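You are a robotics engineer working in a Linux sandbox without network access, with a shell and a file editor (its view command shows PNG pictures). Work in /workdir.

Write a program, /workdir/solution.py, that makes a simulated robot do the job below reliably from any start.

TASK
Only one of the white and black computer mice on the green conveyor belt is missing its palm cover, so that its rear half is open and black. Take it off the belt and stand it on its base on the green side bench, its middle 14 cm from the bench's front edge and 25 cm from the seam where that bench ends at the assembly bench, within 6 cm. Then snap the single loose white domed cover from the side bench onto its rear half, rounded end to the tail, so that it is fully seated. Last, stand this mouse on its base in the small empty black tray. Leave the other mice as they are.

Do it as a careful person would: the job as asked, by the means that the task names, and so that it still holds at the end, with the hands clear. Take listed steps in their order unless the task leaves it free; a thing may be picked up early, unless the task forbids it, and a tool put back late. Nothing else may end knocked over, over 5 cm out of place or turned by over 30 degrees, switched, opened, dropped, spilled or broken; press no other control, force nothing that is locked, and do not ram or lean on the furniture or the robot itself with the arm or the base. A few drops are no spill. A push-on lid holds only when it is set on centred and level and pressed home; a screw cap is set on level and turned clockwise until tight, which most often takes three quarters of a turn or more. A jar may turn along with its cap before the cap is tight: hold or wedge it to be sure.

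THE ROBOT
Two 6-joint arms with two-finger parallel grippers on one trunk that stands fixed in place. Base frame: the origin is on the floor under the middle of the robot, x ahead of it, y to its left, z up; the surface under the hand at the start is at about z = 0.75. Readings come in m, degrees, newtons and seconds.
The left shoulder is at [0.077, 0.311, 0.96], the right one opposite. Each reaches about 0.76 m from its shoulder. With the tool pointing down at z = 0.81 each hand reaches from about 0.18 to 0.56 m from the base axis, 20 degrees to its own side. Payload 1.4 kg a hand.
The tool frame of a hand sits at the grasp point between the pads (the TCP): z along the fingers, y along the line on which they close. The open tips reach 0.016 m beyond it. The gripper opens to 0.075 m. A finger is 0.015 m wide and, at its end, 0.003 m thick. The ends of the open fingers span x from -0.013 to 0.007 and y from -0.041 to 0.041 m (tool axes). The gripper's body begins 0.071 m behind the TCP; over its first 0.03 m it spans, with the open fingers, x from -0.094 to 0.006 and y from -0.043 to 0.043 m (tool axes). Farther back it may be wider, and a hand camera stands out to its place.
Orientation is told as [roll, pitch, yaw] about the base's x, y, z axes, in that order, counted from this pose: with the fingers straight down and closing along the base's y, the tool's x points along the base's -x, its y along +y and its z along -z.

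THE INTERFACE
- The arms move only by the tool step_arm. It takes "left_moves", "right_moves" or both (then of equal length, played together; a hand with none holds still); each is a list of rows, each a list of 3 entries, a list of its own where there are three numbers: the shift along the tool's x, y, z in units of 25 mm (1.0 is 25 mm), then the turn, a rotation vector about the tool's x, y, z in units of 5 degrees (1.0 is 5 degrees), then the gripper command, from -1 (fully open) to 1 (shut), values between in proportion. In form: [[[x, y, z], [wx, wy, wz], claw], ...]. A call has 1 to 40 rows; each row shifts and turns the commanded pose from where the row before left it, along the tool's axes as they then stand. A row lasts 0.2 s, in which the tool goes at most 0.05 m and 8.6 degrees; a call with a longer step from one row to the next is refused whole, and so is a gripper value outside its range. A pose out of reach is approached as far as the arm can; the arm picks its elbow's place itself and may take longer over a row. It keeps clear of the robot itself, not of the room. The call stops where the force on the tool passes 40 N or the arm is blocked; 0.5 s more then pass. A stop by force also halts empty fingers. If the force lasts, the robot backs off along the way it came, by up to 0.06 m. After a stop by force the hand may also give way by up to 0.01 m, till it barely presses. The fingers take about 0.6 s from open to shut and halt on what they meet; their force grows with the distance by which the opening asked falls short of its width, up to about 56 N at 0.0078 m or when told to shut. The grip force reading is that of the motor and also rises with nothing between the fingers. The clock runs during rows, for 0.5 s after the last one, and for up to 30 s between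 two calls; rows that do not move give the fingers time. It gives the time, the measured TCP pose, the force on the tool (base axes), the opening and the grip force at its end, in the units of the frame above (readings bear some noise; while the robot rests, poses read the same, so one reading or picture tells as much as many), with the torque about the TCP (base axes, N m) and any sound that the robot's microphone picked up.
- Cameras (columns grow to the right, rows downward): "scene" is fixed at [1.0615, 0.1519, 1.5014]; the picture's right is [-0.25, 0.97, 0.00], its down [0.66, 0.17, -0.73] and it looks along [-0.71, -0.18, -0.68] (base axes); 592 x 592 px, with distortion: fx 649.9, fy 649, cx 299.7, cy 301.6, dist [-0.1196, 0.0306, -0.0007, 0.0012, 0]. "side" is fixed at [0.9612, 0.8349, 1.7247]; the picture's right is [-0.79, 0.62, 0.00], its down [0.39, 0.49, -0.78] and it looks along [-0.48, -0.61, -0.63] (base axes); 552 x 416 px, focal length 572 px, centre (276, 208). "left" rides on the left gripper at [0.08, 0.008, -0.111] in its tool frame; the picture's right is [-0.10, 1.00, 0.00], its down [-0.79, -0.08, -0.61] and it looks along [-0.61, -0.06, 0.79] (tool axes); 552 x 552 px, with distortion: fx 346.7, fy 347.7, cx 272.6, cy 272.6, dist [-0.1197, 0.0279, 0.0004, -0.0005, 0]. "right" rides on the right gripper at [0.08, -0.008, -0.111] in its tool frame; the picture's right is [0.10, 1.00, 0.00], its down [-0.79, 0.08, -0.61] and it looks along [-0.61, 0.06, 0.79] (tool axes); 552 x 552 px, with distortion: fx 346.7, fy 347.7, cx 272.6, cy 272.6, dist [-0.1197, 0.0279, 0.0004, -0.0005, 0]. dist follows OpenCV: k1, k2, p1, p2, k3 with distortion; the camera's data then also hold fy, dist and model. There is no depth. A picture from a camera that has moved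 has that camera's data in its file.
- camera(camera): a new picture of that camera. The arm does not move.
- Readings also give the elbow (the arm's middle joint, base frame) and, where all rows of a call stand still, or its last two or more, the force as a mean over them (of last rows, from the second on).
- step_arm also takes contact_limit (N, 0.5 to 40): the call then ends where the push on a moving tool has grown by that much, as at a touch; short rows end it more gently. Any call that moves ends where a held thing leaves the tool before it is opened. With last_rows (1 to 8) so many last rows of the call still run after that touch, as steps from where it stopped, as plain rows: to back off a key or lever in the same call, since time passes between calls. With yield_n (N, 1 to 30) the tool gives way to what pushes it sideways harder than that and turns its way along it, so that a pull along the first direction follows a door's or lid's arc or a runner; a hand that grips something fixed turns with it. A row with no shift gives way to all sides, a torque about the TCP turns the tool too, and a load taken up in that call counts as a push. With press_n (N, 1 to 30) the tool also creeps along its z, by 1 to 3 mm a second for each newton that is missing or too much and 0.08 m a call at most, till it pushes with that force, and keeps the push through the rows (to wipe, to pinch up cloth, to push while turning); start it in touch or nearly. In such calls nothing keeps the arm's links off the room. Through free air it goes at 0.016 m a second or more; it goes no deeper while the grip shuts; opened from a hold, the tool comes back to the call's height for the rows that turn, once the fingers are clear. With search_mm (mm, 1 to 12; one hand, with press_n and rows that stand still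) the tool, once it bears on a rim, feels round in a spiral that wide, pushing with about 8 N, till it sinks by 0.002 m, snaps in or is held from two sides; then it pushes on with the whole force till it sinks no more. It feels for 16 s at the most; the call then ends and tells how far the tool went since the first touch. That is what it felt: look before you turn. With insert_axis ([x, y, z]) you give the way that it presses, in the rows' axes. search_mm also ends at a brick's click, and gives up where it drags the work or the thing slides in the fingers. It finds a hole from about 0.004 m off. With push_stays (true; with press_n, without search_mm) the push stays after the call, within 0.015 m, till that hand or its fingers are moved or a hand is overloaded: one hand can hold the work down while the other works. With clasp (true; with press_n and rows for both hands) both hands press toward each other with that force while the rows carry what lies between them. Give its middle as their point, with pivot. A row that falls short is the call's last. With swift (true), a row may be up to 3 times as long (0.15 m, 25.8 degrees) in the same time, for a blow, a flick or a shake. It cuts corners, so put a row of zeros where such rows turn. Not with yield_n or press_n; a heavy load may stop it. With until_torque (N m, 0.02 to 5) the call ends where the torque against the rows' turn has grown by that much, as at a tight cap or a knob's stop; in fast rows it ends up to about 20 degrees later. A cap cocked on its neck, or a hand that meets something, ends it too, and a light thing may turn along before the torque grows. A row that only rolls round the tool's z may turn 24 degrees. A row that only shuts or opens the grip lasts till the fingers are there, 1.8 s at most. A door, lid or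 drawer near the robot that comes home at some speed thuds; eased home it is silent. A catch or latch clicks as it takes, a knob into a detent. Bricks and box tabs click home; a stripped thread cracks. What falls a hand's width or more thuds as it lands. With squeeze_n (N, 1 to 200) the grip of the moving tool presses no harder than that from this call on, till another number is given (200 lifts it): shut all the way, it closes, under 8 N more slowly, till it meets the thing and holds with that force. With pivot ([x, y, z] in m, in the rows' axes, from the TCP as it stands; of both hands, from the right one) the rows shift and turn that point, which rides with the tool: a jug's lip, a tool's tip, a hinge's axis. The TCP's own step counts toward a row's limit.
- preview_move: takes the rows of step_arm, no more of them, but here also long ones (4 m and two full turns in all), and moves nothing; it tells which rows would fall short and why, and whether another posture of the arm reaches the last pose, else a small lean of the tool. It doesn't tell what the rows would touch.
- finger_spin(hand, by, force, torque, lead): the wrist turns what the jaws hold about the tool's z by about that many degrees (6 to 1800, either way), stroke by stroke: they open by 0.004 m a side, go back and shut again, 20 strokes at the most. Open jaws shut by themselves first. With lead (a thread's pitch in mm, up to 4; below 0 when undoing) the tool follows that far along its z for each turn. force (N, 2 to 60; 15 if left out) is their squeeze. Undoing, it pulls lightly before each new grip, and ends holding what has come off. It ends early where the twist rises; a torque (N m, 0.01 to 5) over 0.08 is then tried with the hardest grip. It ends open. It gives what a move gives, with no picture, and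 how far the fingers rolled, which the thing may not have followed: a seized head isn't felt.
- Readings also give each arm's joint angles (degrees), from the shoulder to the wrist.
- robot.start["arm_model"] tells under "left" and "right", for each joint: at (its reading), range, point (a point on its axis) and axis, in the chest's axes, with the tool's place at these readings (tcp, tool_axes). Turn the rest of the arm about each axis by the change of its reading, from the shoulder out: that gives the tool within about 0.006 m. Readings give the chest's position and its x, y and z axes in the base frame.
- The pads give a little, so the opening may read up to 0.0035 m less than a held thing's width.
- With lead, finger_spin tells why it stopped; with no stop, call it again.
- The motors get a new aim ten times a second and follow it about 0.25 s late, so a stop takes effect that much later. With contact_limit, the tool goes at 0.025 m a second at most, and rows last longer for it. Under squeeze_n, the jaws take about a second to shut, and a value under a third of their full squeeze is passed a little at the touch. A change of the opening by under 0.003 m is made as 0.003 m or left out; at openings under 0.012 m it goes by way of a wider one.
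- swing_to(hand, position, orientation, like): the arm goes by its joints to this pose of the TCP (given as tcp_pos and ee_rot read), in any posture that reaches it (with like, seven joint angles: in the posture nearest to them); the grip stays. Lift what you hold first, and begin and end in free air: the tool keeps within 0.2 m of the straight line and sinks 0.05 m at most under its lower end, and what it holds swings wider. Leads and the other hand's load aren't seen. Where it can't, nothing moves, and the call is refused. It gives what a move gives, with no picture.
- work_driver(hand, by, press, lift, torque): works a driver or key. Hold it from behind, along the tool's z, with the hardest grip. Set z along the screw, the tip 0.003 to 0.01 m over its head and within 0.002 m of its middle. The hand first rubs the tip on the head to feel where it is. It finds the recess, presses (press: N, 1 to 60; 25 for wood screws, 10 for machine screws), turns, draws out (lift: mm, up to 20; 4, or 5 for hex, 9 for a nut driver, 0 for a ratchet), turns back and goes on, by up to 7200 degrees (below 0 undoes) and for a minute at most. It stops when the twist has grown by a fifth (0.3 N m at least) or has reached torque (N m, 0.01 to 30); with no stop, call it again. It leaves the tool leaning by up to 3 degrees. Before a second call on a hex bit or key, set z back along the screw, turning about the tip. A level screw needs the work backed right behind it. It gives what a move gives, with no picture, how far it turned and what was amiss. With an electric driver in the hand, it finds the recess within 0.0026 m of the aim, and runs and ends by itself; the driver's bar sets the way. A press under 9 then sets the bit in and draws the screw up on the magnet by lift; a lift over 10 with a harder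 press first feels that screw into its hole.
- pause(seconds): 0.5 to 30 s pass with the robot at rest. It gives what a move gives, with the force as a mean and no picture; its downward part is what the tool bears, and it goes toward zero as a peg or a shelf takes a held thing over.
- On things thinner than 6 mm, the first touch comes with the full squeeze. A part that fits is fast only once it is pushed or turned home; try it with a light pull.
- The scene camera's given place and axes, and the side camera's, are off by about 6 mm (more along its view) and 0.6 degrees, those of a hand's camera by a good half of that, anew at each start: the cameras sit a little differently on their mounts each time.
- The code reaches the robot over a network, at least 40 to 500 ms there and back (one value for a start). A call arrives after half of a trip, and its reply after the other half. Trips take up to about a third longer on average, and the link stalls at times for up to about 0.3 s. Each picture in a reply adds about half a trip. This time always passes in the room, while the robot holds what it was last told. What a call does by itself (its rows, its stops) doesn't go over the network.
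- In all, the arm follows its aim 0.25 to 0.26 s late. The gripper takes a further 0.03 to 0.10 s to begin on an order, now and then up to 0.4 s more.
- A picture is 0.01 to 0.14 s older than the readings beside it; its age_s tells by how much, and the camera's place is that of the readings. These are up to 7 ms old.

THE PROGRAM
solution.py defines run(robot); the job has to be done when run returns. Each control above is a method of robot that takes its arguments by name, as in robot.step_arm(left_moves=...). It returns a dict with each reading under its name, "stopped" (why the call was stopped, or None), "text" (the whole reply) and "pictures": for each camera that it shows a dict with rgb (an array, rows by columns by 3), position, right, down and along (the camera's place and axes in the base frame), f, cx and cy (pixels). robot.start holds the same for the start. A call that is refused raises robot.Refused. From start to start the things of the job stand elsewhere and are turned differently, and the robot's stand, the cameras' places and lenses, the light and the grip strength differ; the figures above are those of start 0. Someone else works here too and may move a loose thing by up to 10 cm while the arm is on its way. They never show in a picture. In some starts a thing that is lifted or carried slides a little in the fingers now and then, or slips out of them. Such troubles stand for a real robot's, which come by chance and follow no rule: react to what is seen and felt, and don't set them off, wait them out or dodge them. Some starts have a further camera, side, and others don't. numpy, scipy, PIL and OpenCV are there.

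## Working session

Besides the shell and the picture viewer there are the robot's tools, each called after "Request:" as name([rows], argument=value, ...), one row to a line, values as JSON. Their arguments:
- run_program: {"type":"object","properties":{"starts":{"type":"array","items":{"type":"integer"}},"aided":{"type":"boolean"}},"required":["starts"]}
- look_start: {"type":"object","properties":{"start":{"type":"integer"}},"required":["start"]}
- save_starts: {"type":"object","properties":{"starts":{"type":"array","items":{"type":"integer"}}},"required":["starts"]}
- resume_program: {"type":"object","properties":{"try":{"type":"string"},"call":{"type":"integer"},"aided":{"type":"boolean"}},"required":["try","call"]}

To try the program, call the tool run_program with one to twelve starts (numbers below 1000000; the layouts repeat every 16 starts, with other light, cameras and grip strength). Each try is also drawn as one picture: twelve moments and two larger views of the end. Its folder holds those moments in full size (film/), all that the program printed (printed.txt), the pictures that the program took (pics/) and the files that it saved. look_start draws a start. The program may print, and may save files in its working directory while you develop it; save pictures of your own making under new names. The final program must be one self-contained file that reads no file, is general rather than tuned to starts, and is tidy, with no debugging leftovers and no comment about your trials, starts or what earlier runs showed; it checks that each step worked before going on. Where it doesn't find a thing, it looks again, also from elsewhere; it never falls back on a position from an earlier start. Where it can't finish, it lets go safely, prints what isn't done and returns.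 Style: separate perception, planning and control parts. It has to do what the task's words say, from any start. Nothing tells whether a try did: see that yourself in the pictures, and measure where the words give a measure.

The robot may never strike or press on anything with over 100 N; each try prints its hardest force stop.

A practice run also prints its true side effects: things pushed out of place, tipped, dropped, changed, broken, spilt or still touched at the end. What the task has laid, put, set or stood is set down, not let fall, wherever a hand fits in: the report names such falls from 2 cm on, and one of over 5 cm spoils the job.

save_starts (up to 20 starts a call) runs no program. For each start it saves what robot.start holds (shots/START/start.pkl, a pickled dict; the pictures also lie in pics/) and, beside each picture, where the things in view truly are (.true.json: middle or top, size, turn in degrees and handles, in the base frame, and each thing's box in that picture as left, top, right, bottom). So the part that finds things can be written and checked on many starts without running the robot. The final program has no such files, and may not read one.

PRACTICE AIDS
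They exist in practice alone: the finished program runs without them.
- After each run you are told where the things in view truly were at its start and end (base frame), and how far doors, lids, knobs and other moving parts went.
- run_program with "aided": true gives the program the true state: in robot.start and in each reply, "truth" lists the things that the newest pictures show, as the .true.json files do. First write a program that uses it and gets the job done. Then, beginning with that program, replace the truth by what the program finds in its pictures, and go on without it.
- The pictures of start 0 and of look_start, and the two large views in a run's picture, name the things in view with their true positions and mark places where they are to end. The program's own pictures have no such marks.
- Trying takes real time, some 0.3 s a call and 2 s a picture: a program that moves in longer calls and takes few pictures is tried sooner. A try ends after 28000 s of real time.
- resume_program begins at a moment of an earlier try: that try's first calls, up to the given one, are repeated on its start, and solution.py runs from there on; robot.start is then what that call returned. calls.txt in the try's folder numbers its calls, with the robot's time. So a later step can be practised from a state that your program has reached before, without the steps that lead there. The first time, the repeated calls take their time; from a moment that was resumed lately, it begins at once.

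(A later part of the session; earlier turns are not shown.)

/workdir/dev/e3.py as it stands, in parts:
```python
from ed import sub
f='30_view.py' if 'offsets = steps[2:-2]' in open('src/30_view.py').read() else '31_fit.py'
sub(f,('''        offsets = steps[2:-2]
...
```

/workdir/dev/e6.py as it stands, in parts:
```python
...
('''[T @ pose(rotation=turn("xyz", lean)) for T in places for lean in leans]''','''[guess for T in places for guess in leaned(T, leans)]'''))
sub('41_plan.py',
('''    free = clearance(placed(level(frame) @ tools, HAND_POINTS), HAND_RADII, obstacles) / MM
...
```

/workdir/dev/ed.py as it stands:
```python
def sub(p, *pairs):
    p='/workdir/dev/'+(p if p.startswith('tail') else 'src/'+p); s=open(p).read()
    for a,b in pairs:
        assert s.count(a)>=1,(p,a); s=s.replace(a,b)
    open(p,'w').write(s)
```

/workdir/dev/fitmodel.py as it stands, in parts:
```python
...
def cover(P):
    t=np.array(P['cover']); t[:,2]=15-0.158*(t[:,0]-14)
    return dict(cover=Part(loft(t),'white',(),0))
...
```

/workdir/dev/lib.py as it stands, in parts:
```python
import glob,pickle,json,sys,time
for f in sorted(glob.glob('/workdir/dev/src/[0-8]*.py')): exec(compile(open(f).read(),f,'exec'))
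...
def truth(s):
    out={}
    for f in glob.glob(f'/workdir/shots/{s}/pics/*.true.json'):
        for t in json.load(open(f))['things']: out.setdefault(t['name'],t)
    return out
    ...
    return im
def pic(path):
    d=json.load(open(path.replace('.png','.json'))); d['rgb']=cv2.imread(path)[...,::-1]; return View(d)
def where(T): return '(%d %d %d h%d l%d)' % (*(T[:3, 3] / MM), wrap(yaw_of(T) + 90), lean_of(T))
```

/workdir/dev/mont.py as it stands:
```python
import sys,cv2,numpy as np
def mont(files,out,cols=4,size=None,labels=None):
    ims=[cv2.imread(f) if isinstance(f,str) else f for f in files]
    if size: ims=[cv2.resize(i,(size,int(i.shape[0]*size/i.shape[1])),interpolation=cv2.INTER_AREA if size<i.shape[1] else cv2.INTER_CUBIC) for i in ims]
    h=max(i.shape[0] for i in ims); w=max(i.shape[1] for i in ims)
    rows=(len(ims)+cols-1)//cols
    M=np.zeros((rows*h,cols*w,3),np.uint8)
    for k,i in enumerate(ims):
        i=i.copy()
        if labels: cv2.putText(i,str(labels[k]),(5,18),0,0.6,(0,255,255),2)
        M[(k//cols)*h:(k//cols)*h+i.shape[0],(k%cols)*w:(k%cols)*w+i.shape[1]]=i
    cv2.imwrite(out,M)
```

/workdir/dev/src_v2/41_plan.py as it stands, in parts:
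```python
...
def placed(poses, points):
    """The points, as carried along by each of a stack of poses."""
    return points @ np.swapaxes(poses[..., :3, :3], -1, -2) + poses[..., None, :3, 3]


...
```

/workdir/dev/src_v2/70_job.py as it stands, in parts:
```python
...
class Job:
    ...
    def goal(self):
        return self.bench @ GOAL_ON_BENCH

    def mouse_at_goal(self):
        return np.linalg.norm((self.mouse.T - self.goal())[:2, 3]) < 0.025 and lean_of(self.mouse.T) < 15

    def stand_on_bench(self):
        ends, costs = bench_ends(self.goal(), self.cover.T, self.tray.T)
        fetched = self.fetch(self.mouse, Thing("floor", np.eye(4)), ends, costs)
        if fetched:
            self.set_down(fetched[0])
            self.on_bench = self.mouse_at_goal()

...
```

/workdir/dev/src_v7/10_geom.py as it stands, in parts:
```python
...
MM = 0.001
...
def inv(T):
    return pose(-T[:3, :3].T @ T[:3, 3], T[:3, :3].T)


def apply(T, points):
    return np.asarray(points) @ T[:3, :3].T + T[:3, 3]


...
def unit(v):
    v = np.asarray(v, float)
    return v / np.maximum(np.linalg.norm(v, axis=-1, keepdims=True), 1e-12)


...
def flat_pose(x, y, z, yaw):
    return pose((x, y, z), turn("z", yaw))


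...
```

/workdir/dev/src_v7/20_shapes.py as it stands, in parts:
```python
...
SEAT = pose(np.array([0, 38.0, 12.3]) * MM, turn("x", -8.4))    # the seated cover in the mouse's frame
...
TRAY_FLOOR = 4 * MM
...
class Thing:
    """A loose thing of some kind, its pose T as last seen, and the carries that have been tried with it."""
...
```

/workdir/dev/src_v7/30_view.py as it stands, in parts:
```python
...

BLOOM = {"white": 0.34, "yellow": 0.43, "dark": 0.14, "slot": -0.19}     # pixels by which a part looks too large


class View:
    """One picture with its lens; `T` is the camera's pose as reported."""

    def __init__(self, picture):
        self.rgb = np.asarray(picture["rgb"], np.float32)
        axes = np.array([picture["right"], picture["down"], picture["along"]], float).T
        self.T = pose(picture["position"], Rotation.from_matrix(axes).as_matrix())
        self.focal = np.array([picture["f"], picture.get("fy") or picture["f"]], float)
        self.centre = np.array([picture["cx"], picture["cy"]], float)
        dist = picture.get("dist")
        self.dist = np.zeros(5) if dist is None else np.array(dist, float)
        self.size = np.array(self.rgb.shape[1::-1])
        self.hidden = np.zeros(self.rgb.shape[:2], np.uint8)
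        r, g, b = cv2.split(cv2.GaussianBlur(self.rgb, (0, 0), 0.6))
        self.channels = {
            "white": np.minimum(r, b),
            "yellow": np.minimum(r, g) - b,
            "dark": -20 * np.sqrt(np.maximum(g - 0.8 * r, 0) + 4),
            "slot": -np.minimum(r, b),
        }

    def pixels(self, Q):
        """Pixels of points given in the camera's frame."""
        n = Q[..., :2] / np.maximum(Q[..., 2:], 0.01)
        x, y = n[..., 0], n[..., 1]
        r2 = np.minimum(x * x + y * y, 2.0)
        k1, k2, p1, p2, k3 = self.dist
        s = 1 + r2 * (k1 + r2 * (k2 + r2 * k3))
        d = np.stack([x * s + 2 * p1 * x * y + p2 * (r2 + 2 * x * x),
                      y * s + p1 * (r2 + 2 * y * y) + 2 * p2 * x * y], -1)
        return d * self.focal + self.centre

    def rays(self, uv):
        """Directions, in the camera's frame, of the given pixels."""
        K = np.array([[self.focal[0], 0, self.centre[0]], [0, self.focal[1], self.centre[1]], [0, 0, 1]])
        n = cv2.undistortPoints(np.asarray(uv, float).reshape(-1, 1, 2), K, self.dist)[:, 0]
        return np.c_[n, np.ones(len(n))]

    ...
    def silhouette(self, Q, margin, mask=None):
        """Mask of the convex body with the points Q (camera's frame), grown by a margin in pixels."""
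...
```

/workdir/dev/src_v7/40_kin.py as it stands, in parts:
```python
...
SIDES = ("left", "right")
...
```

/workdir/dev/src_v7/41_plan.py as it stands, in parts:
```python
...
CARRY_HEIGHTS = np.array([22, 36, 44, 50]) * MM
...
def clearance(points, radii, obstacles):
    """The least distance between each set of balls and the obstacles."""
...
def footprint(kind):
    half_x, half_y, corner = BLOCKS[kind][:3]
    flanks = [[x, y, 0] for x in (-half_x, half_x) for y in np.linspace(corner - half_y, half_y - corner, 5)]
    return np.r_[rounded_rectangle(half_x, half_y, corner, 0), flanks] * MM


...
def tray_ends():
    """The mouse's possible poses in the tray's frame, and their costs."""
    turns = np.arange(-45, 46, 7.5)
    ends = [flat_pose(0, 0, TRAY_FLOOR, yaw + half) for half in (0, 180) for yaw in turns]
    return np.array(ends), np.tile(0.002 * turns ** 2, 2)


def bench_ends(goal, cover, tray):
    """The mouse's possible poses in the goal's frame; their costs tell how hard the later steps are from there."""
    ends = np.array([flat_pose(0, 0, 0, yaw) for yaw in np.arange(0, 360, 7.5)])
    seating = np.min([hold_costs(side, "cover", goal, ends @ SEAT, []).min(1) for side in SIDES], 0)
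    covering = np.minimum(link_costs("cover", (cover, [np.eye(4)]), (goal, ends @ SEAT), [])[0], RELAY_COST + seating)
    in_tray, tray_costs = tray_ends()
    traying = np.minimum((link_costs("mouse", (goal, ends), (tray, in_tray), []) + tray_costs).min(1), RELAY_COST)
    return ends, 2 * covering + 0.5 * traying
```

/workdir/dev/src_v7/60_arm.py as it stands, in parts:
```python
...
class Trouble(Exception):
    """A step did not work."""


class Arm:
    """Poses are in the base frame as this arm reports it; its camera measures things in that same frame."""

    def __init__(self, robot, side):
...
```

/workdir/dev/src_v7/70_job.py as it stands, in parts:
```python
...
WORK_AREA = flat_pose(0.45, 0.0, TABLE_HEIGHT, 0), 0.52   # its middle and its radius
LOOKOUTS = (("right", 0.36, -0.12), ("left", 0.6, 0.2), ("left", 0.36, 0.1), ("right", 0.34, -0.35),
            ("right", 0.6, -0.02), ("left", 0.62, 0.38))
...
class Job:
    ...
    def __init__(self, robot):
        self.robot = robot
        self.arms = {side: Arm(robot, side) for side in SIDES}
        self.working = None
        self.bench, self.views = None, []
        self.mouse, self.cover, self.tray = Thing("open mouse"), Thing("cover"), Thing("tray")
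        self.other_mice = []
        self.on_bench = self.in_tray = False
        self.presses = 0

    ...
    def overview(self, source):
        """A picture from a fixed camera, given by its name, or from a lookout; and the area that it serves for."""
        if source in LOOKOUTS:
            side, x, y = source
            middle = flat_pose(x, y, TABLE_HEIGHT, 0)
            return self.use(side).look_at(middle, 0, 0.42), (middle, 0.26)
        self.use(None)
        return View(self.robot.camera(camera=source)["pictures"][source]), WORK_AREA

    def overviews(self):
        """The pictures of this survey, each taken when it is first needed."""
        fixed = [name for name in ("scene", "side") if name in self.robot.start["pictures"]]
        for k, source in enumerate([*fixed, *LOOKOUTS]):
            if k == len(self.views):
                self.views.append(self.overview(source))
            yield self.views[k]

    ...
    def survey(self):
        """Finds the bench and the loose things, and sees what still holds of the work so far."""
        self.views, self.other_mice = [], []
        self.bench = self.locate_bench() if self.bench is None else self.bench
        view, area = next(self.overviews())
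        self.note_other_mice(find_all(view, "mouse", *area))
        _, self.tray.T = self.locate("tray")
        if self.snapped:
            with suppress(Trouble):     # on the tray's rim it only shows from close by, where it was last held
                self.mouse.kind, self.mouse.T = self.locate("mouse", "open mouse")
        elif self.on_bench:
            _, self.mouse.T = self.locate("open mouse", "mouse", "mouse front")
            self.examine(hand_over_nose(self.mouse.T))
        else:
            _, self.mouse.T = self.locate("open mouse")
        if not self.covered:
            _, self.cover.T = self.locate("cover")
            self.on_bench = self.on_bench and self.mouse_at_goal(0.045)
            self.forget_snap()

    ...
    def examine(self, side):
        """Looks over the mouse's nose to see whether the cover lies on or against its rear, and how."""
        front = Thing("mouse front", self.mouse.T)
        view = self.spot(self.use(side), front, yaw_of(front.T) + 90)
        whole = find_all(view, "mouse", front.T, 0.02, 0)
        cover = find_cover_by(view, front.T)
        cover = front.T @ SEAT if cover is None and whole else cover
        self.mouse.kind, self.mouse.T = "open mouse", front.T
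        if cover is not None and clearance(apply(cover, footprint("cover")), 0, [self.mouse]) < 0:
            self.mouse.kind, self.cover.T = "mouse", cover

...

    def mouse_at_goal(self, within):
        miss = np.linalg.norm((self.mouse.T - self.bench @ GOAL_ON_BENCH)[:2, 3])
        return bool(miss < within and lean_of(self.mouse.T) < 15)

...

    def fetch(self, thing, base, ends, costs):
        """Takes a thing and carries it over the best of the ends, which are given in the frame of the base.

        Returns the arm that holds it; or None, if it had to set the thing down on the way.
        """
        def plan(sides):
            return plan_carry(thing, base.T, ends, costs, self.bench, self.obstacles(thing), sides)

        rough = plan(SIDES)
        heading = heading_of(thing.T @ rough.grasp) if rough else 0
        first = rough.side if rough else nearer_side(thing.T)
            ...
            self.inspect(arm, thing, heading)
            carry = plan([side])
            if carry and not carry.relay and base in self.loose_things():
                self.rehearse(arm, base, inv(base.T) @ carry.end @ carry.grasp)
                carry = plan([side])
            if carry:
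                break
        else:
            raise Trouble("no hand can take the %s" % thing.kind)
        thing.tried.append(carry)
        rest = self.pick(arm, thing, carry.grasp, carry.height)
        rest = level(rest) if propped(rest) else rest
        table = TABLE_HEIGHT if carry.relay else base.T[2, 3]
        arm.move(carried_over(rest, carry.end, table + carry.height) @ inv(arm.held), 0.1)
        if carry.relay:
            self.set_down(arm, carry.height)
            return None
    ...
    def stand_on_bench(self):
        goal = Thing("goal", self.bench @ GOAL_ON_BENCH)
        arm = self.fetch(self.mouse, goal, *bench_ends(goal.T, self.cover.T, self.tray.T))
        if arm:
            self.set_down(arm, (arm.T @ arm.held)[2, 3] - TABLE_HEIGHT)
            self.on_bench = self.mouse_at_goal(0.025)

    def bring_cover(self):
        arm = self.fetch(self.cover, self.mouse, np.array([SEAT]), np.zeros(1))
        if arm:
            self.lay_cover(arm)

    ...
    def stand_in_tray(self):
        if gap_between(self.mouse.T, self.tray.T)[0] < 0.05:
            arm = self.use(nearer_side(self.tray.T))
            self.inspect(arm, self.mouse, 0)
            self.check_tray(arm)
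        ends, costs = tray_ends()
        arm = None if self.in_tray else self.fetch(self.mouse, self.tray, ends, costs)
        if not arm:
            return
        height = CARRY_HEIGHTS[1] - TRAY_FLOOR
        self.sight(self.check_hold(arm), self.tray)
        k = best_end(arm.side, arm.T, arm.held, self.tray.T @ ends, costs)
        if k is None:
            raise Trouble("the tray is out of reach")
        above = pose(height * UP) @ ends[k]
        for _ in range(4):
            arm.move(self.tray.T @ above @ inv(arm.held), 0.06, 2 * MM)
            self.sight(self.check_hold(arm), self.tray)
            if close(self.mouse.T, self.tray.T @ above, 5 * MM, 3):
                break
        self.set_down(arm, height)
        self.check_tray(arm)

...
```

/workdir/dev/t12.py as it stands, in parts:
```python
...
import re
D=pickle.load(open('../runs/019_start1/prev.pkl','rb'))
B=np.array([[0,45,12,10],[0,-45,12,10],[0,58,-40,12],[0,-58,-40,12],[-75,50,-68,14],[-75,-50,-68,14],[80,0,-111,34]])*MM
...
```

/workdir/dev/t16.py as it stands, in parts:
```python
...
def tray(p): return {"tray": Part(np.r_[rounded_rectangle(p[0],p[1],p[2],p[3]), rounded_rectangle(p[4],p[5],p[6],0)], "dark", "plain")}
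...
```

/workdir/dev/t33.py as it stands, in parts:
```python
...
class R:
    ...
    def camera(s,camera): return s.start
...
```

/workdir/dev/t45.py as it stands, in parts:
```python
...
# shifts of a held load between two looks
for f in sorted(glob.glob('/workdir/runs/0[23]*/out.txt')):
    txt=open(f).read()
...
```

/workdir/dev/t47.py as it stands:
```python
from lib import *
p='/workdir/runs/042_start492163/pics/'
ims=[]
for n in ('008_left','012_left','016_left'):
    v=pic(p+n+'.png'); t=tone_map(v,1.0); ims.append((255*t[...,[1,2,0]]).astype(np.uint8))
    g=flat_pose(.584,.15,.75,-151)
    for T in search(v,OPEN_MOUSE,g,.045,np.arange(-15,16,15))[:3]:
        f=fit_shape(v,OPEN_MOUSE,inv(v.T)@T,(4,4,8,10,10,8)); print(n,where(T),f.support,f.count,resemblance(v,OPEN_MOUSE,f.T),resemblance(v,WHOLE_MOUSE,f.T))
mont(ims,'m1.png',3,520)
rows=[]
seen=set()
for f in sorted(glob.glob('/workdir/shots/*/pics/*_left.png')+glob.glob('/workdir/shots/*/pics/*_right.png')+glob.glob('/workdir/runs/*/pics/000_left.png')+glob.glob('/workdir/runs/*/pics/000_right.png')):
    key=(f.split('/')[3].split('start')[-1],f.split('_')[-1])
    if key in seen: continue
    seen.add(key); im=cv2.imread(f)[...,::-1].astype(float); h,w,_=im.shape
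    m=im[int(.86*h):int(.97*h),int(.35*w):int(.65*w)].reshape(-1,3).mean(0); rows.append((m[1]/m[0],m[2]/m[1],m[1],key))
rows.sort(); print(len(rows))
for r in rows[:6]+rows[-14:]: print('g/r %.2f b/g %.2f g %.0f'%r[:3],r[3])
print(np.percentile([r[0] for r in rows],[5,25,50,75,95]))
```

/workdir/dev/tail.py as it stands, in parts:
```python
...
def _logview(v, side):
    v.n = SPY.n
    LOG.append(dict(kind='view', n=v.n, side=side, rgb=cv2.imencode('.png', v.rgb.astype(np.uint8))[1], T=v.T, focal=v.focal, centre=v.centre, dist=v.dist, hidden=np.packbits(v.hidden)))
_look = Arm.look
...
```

View /workdir/dev/m1.png

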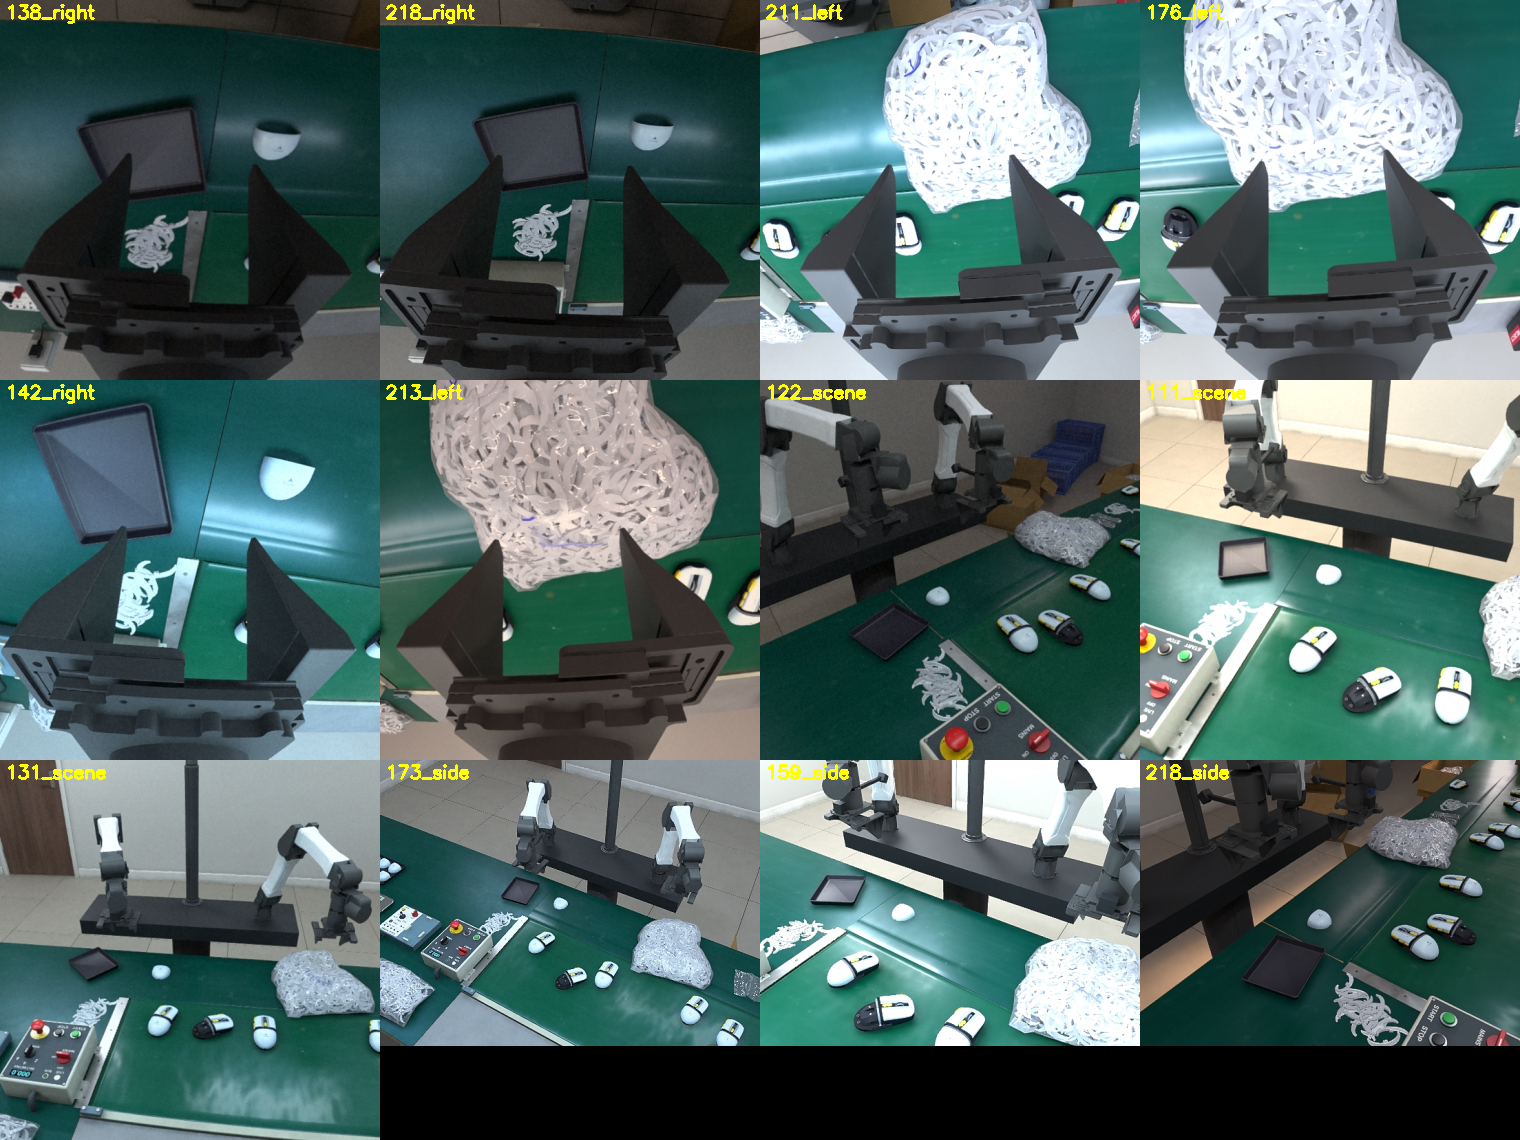

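```bash
cd /workdir/dev; export OMP_NUM_THREADS=1 OPENBLAS_NUM_THREADS=1; cat > t49.py <<'E'
from lib import *
import os
def est(rgb):
    r,g,b=cv2.resize(rgb,None,fx=.125,fy=.125,interpolation=cv2.INTER_AREA).reshape(-1,3).T+1
    green=g>1.6*r
    grey=~green&(g>.75*r)&(abs(np.log(b/g))<.35)
    black=grey&(g<np.percentile(g[grey],30))
    return np.median((g/r)[black]),np.median((b/g)[black]),np.median(g[green]),black.mean()
rows=[]
for s in sorted(os.listdir('/workdir/shots'),key=int):
    T=truth(s); bx,by=T['side bench']['top'][:2]
    for c in ('left','right','scene','side'):
        v=pic(f'/workdir/shots/{s}/pics/000_{c}.png'); im=v.rgb; h,w,_=im.shape
        if c in SIDES: m=im[int(.86*h):int(.97*h),int(.35*w):int(.65*w)].reshape(-1,3).mean(0)
        else:
            k=v.silhouette(apply(inv(v.T),[[x,y,.815] for x in (0,.1) for y in (-.25,.25)]),0)>0; m=np.median(cv2.blur(im,(5,5))[k],0) if k.sum()>50 else np.ones(3)*np.nan
        wh=np.nan
        if c!='left':
            Q=apply(inv(v.T),[bx,by-.15,.77]); u=v.pixels(Q).astype(int); k=int(.04*v.focal[0]/Q[2]); reg=im[max(u[1]-k,0):u[1]+k,max(u[0]-k,0):u[0]+k].reshape(-1,3)
            if len(reg): wh=np.percentile(reg[:,0],90)
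        rows.append((s,c,m[1]/m[0],m[2]/m[1],m[1],wh,*est(im)))
for grp in (SIDES,('right',),('scene',),('side',)):
    A=np.array([r[2:] for r in rows if r[1] in grp]); print(grp,len(A),np.isnan(A[:,0]).sum())
    for n,x in (('ref gr',A[:,0]),('est gr',A[:,4]),('d gr',A[:,4]/A[:,0]),('d bg',A[:,5]/A[:,1]),('green',A[:,6]),('white',A[:,3]),('white/green',(A[:,3]/A[:,6])[A[:,3]<245]),('white/black',(A[:,3]/A[:,2])[A[:,3]<245]),('share',A[:,7])):
        if np.isfinite(x).any(): print('  ',n,np.nanpercentile(x,[0,5,50,95,100]))
for run,c in (('042_start492163','left'),('042_start442500','left'),('042_start881033','left'),('042_start881033','right')):
    print(run,*['%.2f/%.2f/%d'%est(pic(f).rgb)[:3] for f in sorted(glob.glob(f'/workdir/runs/{run}/pics/*_{c}.png'))[:24]])
E
python t49.py
```

```text
('left', 'right') 312 0
   ref gr [0.87 0.94 1.01 1.08 1.32]
   est gr [0.86 0.93 1.   1.06 1.29]
   d gr [0.96 0.97 0.99 1.   1.  ]
   d bg [0.96 0.97 0.98 0.99 1.  ]
   green [ 49.83  68.01  85.62 109.74 125.47]
   white [150.   192.75 235.   255.   255.  ]
   white/green [2.09 2.26 2.64 2.95 3.02]
   white/black [2.78 3.43 4.66 6.03 6.88]
   share [0.14 0.15 0.17 0.22 0.23]
('right',) 156 0
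   ref gr [0.89 0.94 1.01 1.07 1.23]
   est gr [0.87 0.93 0.99 1.06 1.21]
   d gr [0.96 0.97 0.98 0.99 1.  ]
   d bg [0.96 0.97 0.98 0.99 1.  ]
   green [ 49.83  72.62  89.83 113.63 125.21]
   white [150.   192.75 235.   255.   255.  ]
   white/green [2.09 2.26 2.64 2.95 3.02]
   white/black [2.78 3.43 4.66 6.03 6.88]
   share [0.15 0.15 0.17 0.18 0.2 ]
('scene',) 156 0
   ref gr [0.79 0.96 1.03 1.11 1.15]
   est gr [0.8  0.97 1.03 1.09 1.13]
   d gr [0.91 0.99 1.01 1.04 1.07]
   d bg [0.94 0.96 0.99 1.   1.02]
   green [ 54.59  72.51  93.29 111.92 130.39]
   white [160.   191.75 232.5  255.   255.  ]
   white/green [2.02 2.19 2.46 2.94 3.14]
   white/black [2.56 3.16 4.12 5.6  7.39]
   share [0.16 0.17 0.19 0.21 0.23]
('side',) 156 0
   ref gr [0.92 0.96 1.02 1.08 1.13]
   est gr [0.93 0.97 1.03 1.09 1.13]
   d gr [0.95 0.99 1.01 1.05 1.08]
   d bg [0.89 0.95 0.99 1.01 1.02]
   green [ 54.59  73.48  87.74 108.13 137.59]
   white [166.  196.5 235.5 255.  255. ]
   white/green [2.2  2.28 2.65 3.02 3.32]
   white/black [1.24 2.63 3.95 4.94 5.89]
   share [0.16 0.17 0.2  0.22 0.23]
042_start492163 1.29/1.17/78 1.41/1.19/88 1.32/1.17/92 1.40/1.19/93 1.41/1.19/88 1.32/1.17/95 1.40/1.19/96 1.41/1.19/88 1.32/1.17/93 1.39/1.19/98 1.39/1.18/95 1.33/1.17/90 1.40/1.19/92 1.41/1.19/87 1.33/1.17/89 1.39/1.19/97 1.40/1.19/95 1.32/1.17/94 1.39/1.18/99 1.39/1.18/96 1.32/1.17/92 1.41/1.19/86 1.40/1.19/89 1.33/1.17/88
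042_start442500 1.05/0.97/98 1.07/0.95/124 1.14/0.95/124 1.16/0.95/109 1.17/0.95/116 1.18/0.95/102 1.16/0.95/105 1.13/1.02/101 1.12/1.01/106 1.04/0.96/101 1.09/0.99/114 1.09/1.00/107 1.09/1.00/103 1.04/0.94/110 1.06/0.94/105 1.08/0.94/92 1.07/0.94/94 1.04/0.94/104 1.09/0.99/120 1.03/0.96/103 1.09/0.99/115 1.03/0.96/105 1.09/0.99/108 1.04/0.96/102
042_start881033 1.08/1.06/88 1.14/1.05/101 1.19/1.05/95 1.19/1.05/100 1.18/1.05/104 1.22/1.06/79 1.22/1.05/85 1.23/1.06/75 1.21/1.06/79 1.18/1.06/81 1.17/1.05/76 1.08/1.05/77 1.08/1.05/82 1.10/1.05/81 1.10/1.04/73 1.09/1.04/73 1.11/1.04/76 1.12/1.04/77 1.12/1.05/72 1.09/1.04/80 1.10/1.05/81 1.10/1.05/85 1.10/1.05/83 1.10/1.06/81
042_start881033 1.03/1.03/71 1.01/1.02/68 1.04/1.03/66 1.04/1.02/67 1.07/1.01/67 1.10/1.02/57 1.10/1.02/58 1.10/1.02/50 1.10/1.02/61 1.09/1.02/62 1.04/1.06/63 1.05/1.05/57 1.05/1.06/63 1.05/1.03/59 1.06/1.03/59
```

```bash
cd /workdir/dev; grep -H -A1 -E '^cover by|^FAULT' ../runs/0*/out.txt | grep -E 'cover by|FAULT' | sed 's#../runs/##; s#/out.txt##' | cut -c1-130 | tail -42; cat fault.py faults.py; cat t22.py
```

```text
032_start4:FAULT /workdir/runs/032_start4 ('move', 'rehearse', 'mouse', (40, 60, 20), 0)
032_start4:FAULT moved open mouse (385 191 750 h-24 l1)
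032_start4:cover by 97 [-0.9  0.5 -6.  -3.9  1.1  0.8]
032_start4:cover by 139 [-0.7 -2.6 -3.7 -5.6  4.   1.8]
032_start4:cover by 204 None
032_start6:FAULT /workdir/runs/032_start6 ('move', 'rehearse', 'tray', (60, -60, 20), 0)
032_start6:cover by 57 None
032_start6:cover by 75 None
032_start6:cover by 93 None
032_start6:cover by 111 None
032_start6:cover by 129 None
032_start6:cover by 147 None
032_start6:cover by 165 None
032_start6:cover by 183 None
032_start6:cover by 201 None
032_start7:FAULT /workdir/runs/032_start7 ('move', 'rehearse', 'tray', (-10, 30, 0), 0)
032_start7:cover by 60 None
032_start7:cover by 75 None
032_start7:cover by 90 None
032_start7:cover by 105 None
032_start7:cover by 120 None
032_start7:cover by 135 None
032_start7:cover by 150 None
032_start7:cover by 165 None
032_start7:cover by 180 None
032_start8:FAULT /workdir/runs/032_start8 ('move', 'rehearse', 'mouse', (-20, 15, 5), 0)
032_start8:FAULT moved open mouse (329 112 751 h-76 l2)
033_start10:FAULT /workdir/runs/033_start10 ('move', 'inspect', 'mouse', (-40, 50, 25), 2)
033_start10:FAULT moved mouse (351 234 749 h39 l1)
033_start12:FAULT /workdir/runs/033_start12 ('move', 'survey', 'tray', (70, -70, 25), 0)
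033_start12:FAULT moved tray (392 -240 749 h92 l0)
033_start4:FAULT /workdir/runs/033_start4 ('move', 'rehearse', 'mouse', (40, 60, 20), 0)
033_start4:FAULT moved open mouse (384 195 750 h-24 l1)
033_start4:cover by 100 None
033_start6:FAULT /workdir/runs/033_start6 ('move', 'rehearse', 'tray', (60, -60, 20), 0)
033_start6:FAULT moved tray (470 -281 748 h23 l3)
033_start7:FAULT /workdir/runs/033_start7 ('move', 'rehearse', 'tray', (-10, 30, 0), 0)
033_start7:FAULT moved tray (271 -287 751 h148 l3)
033_start9:FAULT /workdir/runs/033_start9 ('move', 'inspect', 'cover', (20, -25, 10), 0)
033_start9:FAULT moved cover (355 -27 747 h11 l3)
040_start220012:cover by 87 [-0.1  0.6  0.8  0.9 -1.  -0.1]
041_start230012:cover by 100 [ 0.7  5.8 -4.2  1.6  4.2  0.8]

# ---- fault injection (development only)
import re as _re
_m = _re.search(r'start(\d+)', os.getcwd()); START = int(_m[1]) if _m else None
FAULT = None
def _pick_fault(robot):
    return FAULTS.get(START)
_move = Arm.move
def move(self, target, *a, **k):
    global FAULT
    if FAULT and FAULT[0] == 'lay' and any(x.name == 'lay_cover' for x in traceback.extract_stack()):
        _move(self, target, *a, **k)
        if (self.T @ self.held)[2, 3] - JOB.mouse.T[2, 3] - SEAT[2, 3] > (FAULT[1] + 4) * MM: return
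        FAULT = None; print('FAULT dropped in lay', six(inv(JOB.mouse.T @ SEAT) @ self.T @ self.held))
        self.claw = -1.0; self.send([self.aim] * 3); self.claw = 1.0; self.gap = 0.0; raise Trouble('injected drop')
    if FAULT and FAULT[0] == 'drop' and self.load is not None and self.load.kind == FAULT[1] and gap_between(self.T, target)[0] > (0.06 if FAULT[2] > 0 else 0.015):
        f = FAULT[2] or 1; FAULT = None
        aims, _ = self.aims_for(target, a[0] if a else .1); k = max(1, min(int(f * len(aims)), len(aims) - 1))
        if f > 1: k = int(np.argmin([abs(np.linalg.norm((x @ self.held - JOB.tray.T)[:2, 3]) / MM - f) for x in aims])) + 1
        rows, last = [], self.aim
        for i, aim in enumerate(aims[:k + 2][:40]):
            step, last = inv(last) @ aim, aim
            rows.append([(step[:3, 3] / 0.025).tolist(), (rotvec(step) / 5).tolist(), 1.0 if i < k else -1.0])
        self.read(self.robot.step_arm(**{self.side + '_moves': rows})); self.aim = self.T
        print('FAULT dropped', self.load.kind, where(self.T @ self.held))
        self.claw = -1.0; self.send([self.aim] * 2); self.claw = 1.0; self.gap = 0.0; raise Trouble('injected drop')
    return _move(self, target, *a, **k)
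Arm.move = move
_holds = Arm.holds
def _shift(T, d): return pose(T[:3, 3] + [d[0] * MM, d[1] * MM, 0], turn('z', d[2]) @ T[:3, :3])
def _after(name):
    f = getattr(Job, name)
    def g(self, *a, **k):
        global FAULT
        r = f(self, *a, **k)
        if FAULT and FAULT[0] == 'move' and FAULT[1] == name:
            t = getattr(self, FAULT[2])
            if name == 'survey' or any(t is x for x in a):
                if FAULT[4]: FAULT = (*FAULT[:4], FAULT[4] - 1)
                else: t.T = _shift(t.T, FAULT[3]); print('FAULT moved', t.kind, where(t.T)); FAULT = None
        return r
    setattr(Job, name, g)
for _n in ('survey', 'inspect', 'rehearse'): _after(_n)
_init = Job.__init__
def __init__(self, robot):
    global JOB; JOB = self; _init(self, robot)
Job.__init__ = __init__
_run0 = _run
def _run(robot):
    global FAULT
    FAULT = _pick_fault(robot); print('FAULT', os.getcwd(), FAULT)
    _run0(robot)
FAULTS = {4: ('move', 'rehearse', 'mouse', (40, 60, 20), 0), 6: ('move', 'rehearse', 'tray', (60, -60, 20), 0), 7: ('move', 'rehearse', 'tray', (-10, 30, 0), 0),
          9: ('move', 'inspect', 'cover', (20, -25, 10), 0), 10: ('move', 'inspect', 'mouse', (-40, 50, 25), 2), 12: ('move', 'survey', 'tray', (70, -70, 25), 0)}
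from t8 import *
mode=sys.argv[1]; rng=np.random.default_rng(int(sys.argv[3]) if len(sys.argv)>3 else 1); n=bad=rel=0
for rep in range(int(sys.argv[2])):
  for s in range(16):
    W=world(s); bench,mouse,cover,tray,others=W; tag=''
    if mode!='n':
        t={'m':mouse,'c':cover,'t':tray}[mode[rep%len(mode)]]; T0=t.T
        for _ in range(100):
            a=rng.uniform(0,6.28); t.T=flat_pose(*(T0[:2,3]+rng.uniform(.04,.1)*np.array([np.cos(a),np.sin(a)])),.75,yaw_of(T0)+rng.uniform(-20,20))
            P=apply(t.T,footprint(t.kind)); x=apply(inv(bench),P)
            if clearance(P[None],0,[o for o in [mouse,cover,tray]+others if o is not t])[0]>.015 and x[:,0].min()>0.005 and (t is mouse or x[:,0].max()<.29) and (t is not mouse or x[:,0].min()>.3): break
        tag='%s (%d %d h%d)'%(t.kind,*t.T[:2,3]/MM,wrap(yaw_of(t.T)+90))
    o=whole(*W,rng); n+=1; rel+=any('RELAY' in x for x in o)
    if 'NONE' in o: bad+=1; print(s,tag,'step',len(o))
print(mode,n,'bad',bad,'relay',rel)
```

```bash
cd /workdir/dev; grep -h -E '^cover by [0-9]+ \[' ../runs/0*/out.txt | cut -c1-100 | sort -u | head -50; grep -n "View(" src/* tail.py lib.py | cut -c1-170
```

```text
cover by 100 [ 0.7  5.8 -4.2  1.6  4.2  0.8]
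cover by 102 [75.3 25.7 -9.7  7.6 -1.2 27.6]
cover by 104 [-0.2  0.9 -0.6 -0.6 -0.4 -0.8]
cover by 118 [-2.6 -1.3 -0.4 -2.6 -0.8  1.5]
cover by 139 [-0.7 -2.6 -3.7 -5.6  4.   1.8]
cover by 72 [-35.5  26.1 -11.3   6.8  -2.5  47.6]
cover by 76 [-24.8  26.4  -8.5   2.3  -3.7  37.7]
cover by 78 [  0.5  12.7  -5.6  -2.1  -7.5 -11.3]
cover by 78 [ 0.1 -0.   0.2 -0.8  0.5 -0.1]
cover by 78 [-10.4  17.7  -6.8  -1.9  -6.6  14.3]
cover by 78 [11.6 47.  -3.6  1.6  5.  13.8]
cover by 79 [  4.4  14.9  -4.9  -2.1  -7.2 -18.2]
cover by 79 [-35.6  24.3  -9.3   6.1   0.   48.5]
cover by 83 [-25.   28.  -10.    2.7  -4.2  37.7]
cover by 84 [  0.6  13.1  -6.6  -2.8  -7.7 -11.5]
cover by 84 [-0.1  1.9 -1.9 -0.4 -1.7 -1.2]
cover by 84 [-10.8  17.8  -5.9  -1.1  -6.7  14.5]
cover by 85 [  4.8  15.1  -5.4  -2.3  -7.7 -18.3]
cover by 85 [11.3 46.8 -3.3  1.5  5.2 14. ]
cover by 87 [-0.1  0.6  0.8  0.9 -1.  -0.1]
cover by 97 [-0.9  0.5 -6.  -3.9  1.1  0.8]
src/60_arm.py:29:        self.given_mount = inv(self.T) @ View(robot.start["pictures"][side]).T
src/60_arm.py:144:        view = View(self.robot.camera(camera=self.side)["pictures"][self.side])
src/70_job.py:73:        return View(self.robot.camera(camera=source)["pictures"][source]), WORK_AREA
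src/70_job.py:109:        views = [View(picture) for picture in self.robot.start["pictures"].values()]
lib.py:26:    v=View(dict(rgb=cv2.imdecode(e['rgb'],1),right=e['T'][:3,0],down=e['T'][:3,1],along=e['T'][:3,2],position=e['T'][:3,3],f=e['focal'][0],fy=e['focal'][1],cx=e
lib.py:46:    d=json.load(open(path.replace('.png','.json'))); d['rgb']=cv2.imread(path)[...,::-1]; return View(d)
```

```bash
cd /workdir/dev; export OMP_NUM_THREADS=1 OPENBLAS_NUM_THREADS=1; python - <<'E'
from ed import sub
sub('30_view.py',('''# pixels by which a part looks too large


class View:
    """One picture with its lens; `T` is the camera's pose as reported."""

    def __init__(self, picture):
        self.rgb = np.asarray(picture["rgb"], np.float32)
''','''# pixels by which a part looks too large
TABLE_GREEN = 85                                                         # its usual level in a picture


def shrunk_colours(rgb):
    return cv2.resize(np.asarray(rgb, np.float32), None, None, 0.125, 0.125, cv2.INTER_AREA).reshape(-1, 3) + 1


def white_balance(rgb):
    """The gains, none below 1, that make the robot's black parts look neutral in a picture."""
    colours = shrunk_colours(rgb)
    r, g, b = colours.T
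    greys = colours[(g < 1.6 * r) & (g > 0.75 * r) & (abs(np.log(b / g)) < 0.35)]
    blacks = greys[greys[:, 1] <= np.percentile(greys[:, 1], 30)]
    cast = np.median(blacks / blacks[:, 1:2], 0)
    return cast.max() / cast


def brightened(rgb):
    """The picture, made brighter if the table is dark in it."""
    r, g, _ = shrunk_colours(rgb).T
    return rgb * np.float32(np.clip(TABLE_GREEN / np.median([*g[g > 1.6 * r], TABLE_GREEN]), 1, 2))


class Camera:
    """One of the robot's cameras, with its colour cast taken out."""

    def __init__(self, robot, name):
        self.robot, self.name = robot, name
        self.gains = white_balance(robot.start["pictures"][name]["rgb"])
        self.first_view = View(robot.start["pictures"][name], self.gains)

    def view(self):
        return View(self.robot.camera(camera=self.name)["pictures"][self.name], self.gains)


class View:
    """One picture with its lens; `T` is the camera's pose as reported."""

    def __init__(self, picture, gains):
        self.rgb = brightened(np.minimum(np.asarray(picture["rgb"], np.float32) * gains, 255))
'''))
sub('60_arm.py',('''        self.given_mount = inv(self.T) @ View(robot.start["pictures"][side]).T
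''','''        self.camera = Camera(robot, side)
        self.given_mount = inv(self.T) @ self.camera.first_view.T
'''),('''View(self.robot.camera(camera=self.side)["pictures"][self.side])''','self.camera.view()'),
('''    """A step did not work."""
''','''    """A step did not work."""


class NoWay(Trouble):
    """No hand has the reach and the room to carry a thing."""
'''))
sub('70_job.py',('''        self.robot = robot
        self.arms = {side: Arm(robot, side) for side in SIDES}
''','''        self.arms = {side: Arm(robot, side) for side in SIDES}
        self.fixed_cameras = [Camera(robot, name) for name in ("scene", "side") if name in robot.start["pictures"]]
'''),
('''from a fixed camera, given by its name, or from''','''from a fixed camera or from'''),
('''View(self.robot.camera(camera=source)["pictures"][source]), WORK_AREA''','source.view(), WORK_AREA'),
('''        fixed = [name for name in ("scene", "side") if name in self.robot.start["pictures"]]
        for k, source in enumerate([*fixed, *LOOKOUTS]):''','''        for k, source in enumerate([*self.fixed_cameras, *LOOKOUTS]):'''),
('''[View(picture) for picture in self.robot.start["pictures"].values()]''','''[camera.first_view for camera in self.fixed_cameras + [arm.camera for arm in self.arms.values()]]'''),
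('self.mouse_at_goal(0.045)','self.mouse_at_goal()'),('self.mouse_at_goal(0.025)','self.mouse_at_goal()'),
('def mouse_at_goal(self, within):','def mouse_at_goal(self):'),('miss < within and lean_of','miss < 0.04 and lean_of'),
('0, [self.mouse]) < 0:','0, [self.mouse]) < -5 * MM:'),
('''    def fetch(self, thing, base, ends, costs):
        """Takes a thing and carries it over the best of the ends, which are given in the frame of the base.
''','''    def fetch(self, thing, base, choices):
        """Takes a thing and carries it over the best end; choices() gives ends in the base's frame, and their costs.
'''),('base.T, ends, costs, self.bench','base.T, *choices(), self.bench'),
('raise Trouble("no hand can take the %s" % thing.kind)','raise NoWay("no hand can take the %s" % thing.kind)'),
('goal, *bench_ends(goal.T, self.cover.T, self.tray.T))','goal, lambda: bench_ends(goal.T, self.cover.T, self.tray.T))'),
('''        arm = self.fetch(self.cover, self.mouse, np.array([SEAT]), np.zeros(1))
''','''        try:
            arm = self.fetch(self.cover, self.mouse, lambda: (np.array([SEAT]), np.zeros(1)))
        except NoWay:
            self.on_bench = False       # the mouse is to be stood anew, where it leaves room for the cover
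            raise
'''),
('''        ends, costs = tray_ends()
        arm = None if self.in_tray else self.fetch(self.mouse, self.tray, ends, costs)
        if not arm:
            return
        height = CARRY_HEIGHTS[1] - TRAY_FLOOR
''','''        arm = None if self.in_tray else self.fetch(self.mouse, self.tray, tray_ends)
        if not arm:
            return
        ends, costs = tray_ends()
        height = CARRY_HEIGHTS[1] - TRAY_FLOOR
'''))
sub('41_plan.py',('''def bench_ends(goal, cover, tray):
    """The mouse's possible poses in the goal's frame; their costs tell how hard the later steps are from there."""
    ends = np.array([flat_pose(0, 0, 0, yaw) for yaw in np.arange(0, 360, 7.5)])
''','''def bench_ends(goal, cover, tray):
    """The mouse's possible poses in the goal's frame; their costs tell how hard the later steps are from there.

    If the cover lies close by, the mouse may stand a little off the goal, away from it.
    """
    away = apply(inv(cover), goal[:3, 3])
    shifts = [(0, 0)] + [25 * MM * unit(-apply(inv(goal), cover[:3, 3])[:2])] * int(np.linalg.norm(away) < 0.12)
    ends = np.array([flat_pose(*shift, 0, yaw) for shift in shifts for yaw in np.arange(0, 360, 7.5)])
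    gaps = clearance(placed(goal @ ends, footprint("mouse")), 0, [Thing("cover", cover)]) / MM
    crowding = np.where(gaps > 8, 4 * np.maximum(35 - gaps, 0), np.inf)
'''),('return ends, 2 * covering + 0.5 * traying','return ends, crowding + 2 * covering + 0.5 * traying'))
sub('41_plan.py',('''    away = apply(inv(cover), goal[:3, 3])
    shifts = [(0, 0)] + [25 * MM * unit(-apply(inv(goal), cover[:3, 3])[:2])] * int(np.linalg.norm(away) < 0.12)
''','''    to_cover = apply(inv(goal), cover[:3, 3])[:2]
    shifts = [(0, 0), -25 * MM * unit(to_cover)] if np.linalg.norm(to_cover) < 0.12 else [(0, 0)]
'''))
E
sed -i 's/cy=e\[.centre.\]\[1\],dist=e\[.dist.\]))/cy=e["centre"][1],dist=e["dist"]),np.float32(1))/; s/d\[.rgb.\]=cv2.imread(path)\[...,::-1\]; return View(d)/d["rgb"]=cv2.imread(path)[...,::-1]; return View(d,white_balance(cv2.imread(re.sub(r"\\d+_(\\w+\\.png)$",r"000_\\1",path))[...,::-1]) if bal else np.float32(1))/; s/^def pic(path):/def pic(path,bal=True):/; s/^import glob,pickle,json,sys,time/import glob,pickle,json,sys,time,re,os/' lib.py
sed -i 's/v.rgb.astype(np.uint8)/np.clip(v.rgb, 0, 255).astype(np.uint8)/' tail.py
sed -i 's/self.aims_for(target, /self.aims_for(self.T, target, /' fault.py
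python t47.py | head -12; python - <<'E'
from lib import *
v=pic('/workdir/runs/042_start492163/pics/008_left.png'); print(v.rgb.dtype, white_balance(v.rgb).dtype)
E
```

```text
008_left (606 137 750 h-46 l0) 0.8986486486486487 148 0.6564653515815735 0.6073561906814575
012_left (603 144 750 h-61 l0) 0.9041095890410958 146 0.8119926452636719 0.5792627334594727
016_left (604 137 750 h-61 l0) 0.9202898550724637 138 0.7318980693817139 0.5728590488433838
416
g/r 0.87 b/g 0.92 g 44 ('213', 'left.png')
g/r 0.89 b/g 0.93 g 59 ('189', 'right.png')
g/r 0.89 b/g 0.89 g 46 ('17', 'left.png')
g/r 0.90 b/g 0.99 g 42 ('160', 'left.png')
g/r 0.91 b/g 0.95 g 60 ('24', 'left.png')
g/r 0.91 b/g 0.93 g 51 ('129', 'right.png')
g/r 1.10 b/g 1.06 g 44 ('200003', 'left.png')
g/r 1.10 b/g 1.04 g 53 ('32', 'right.png')
float32 float32
```

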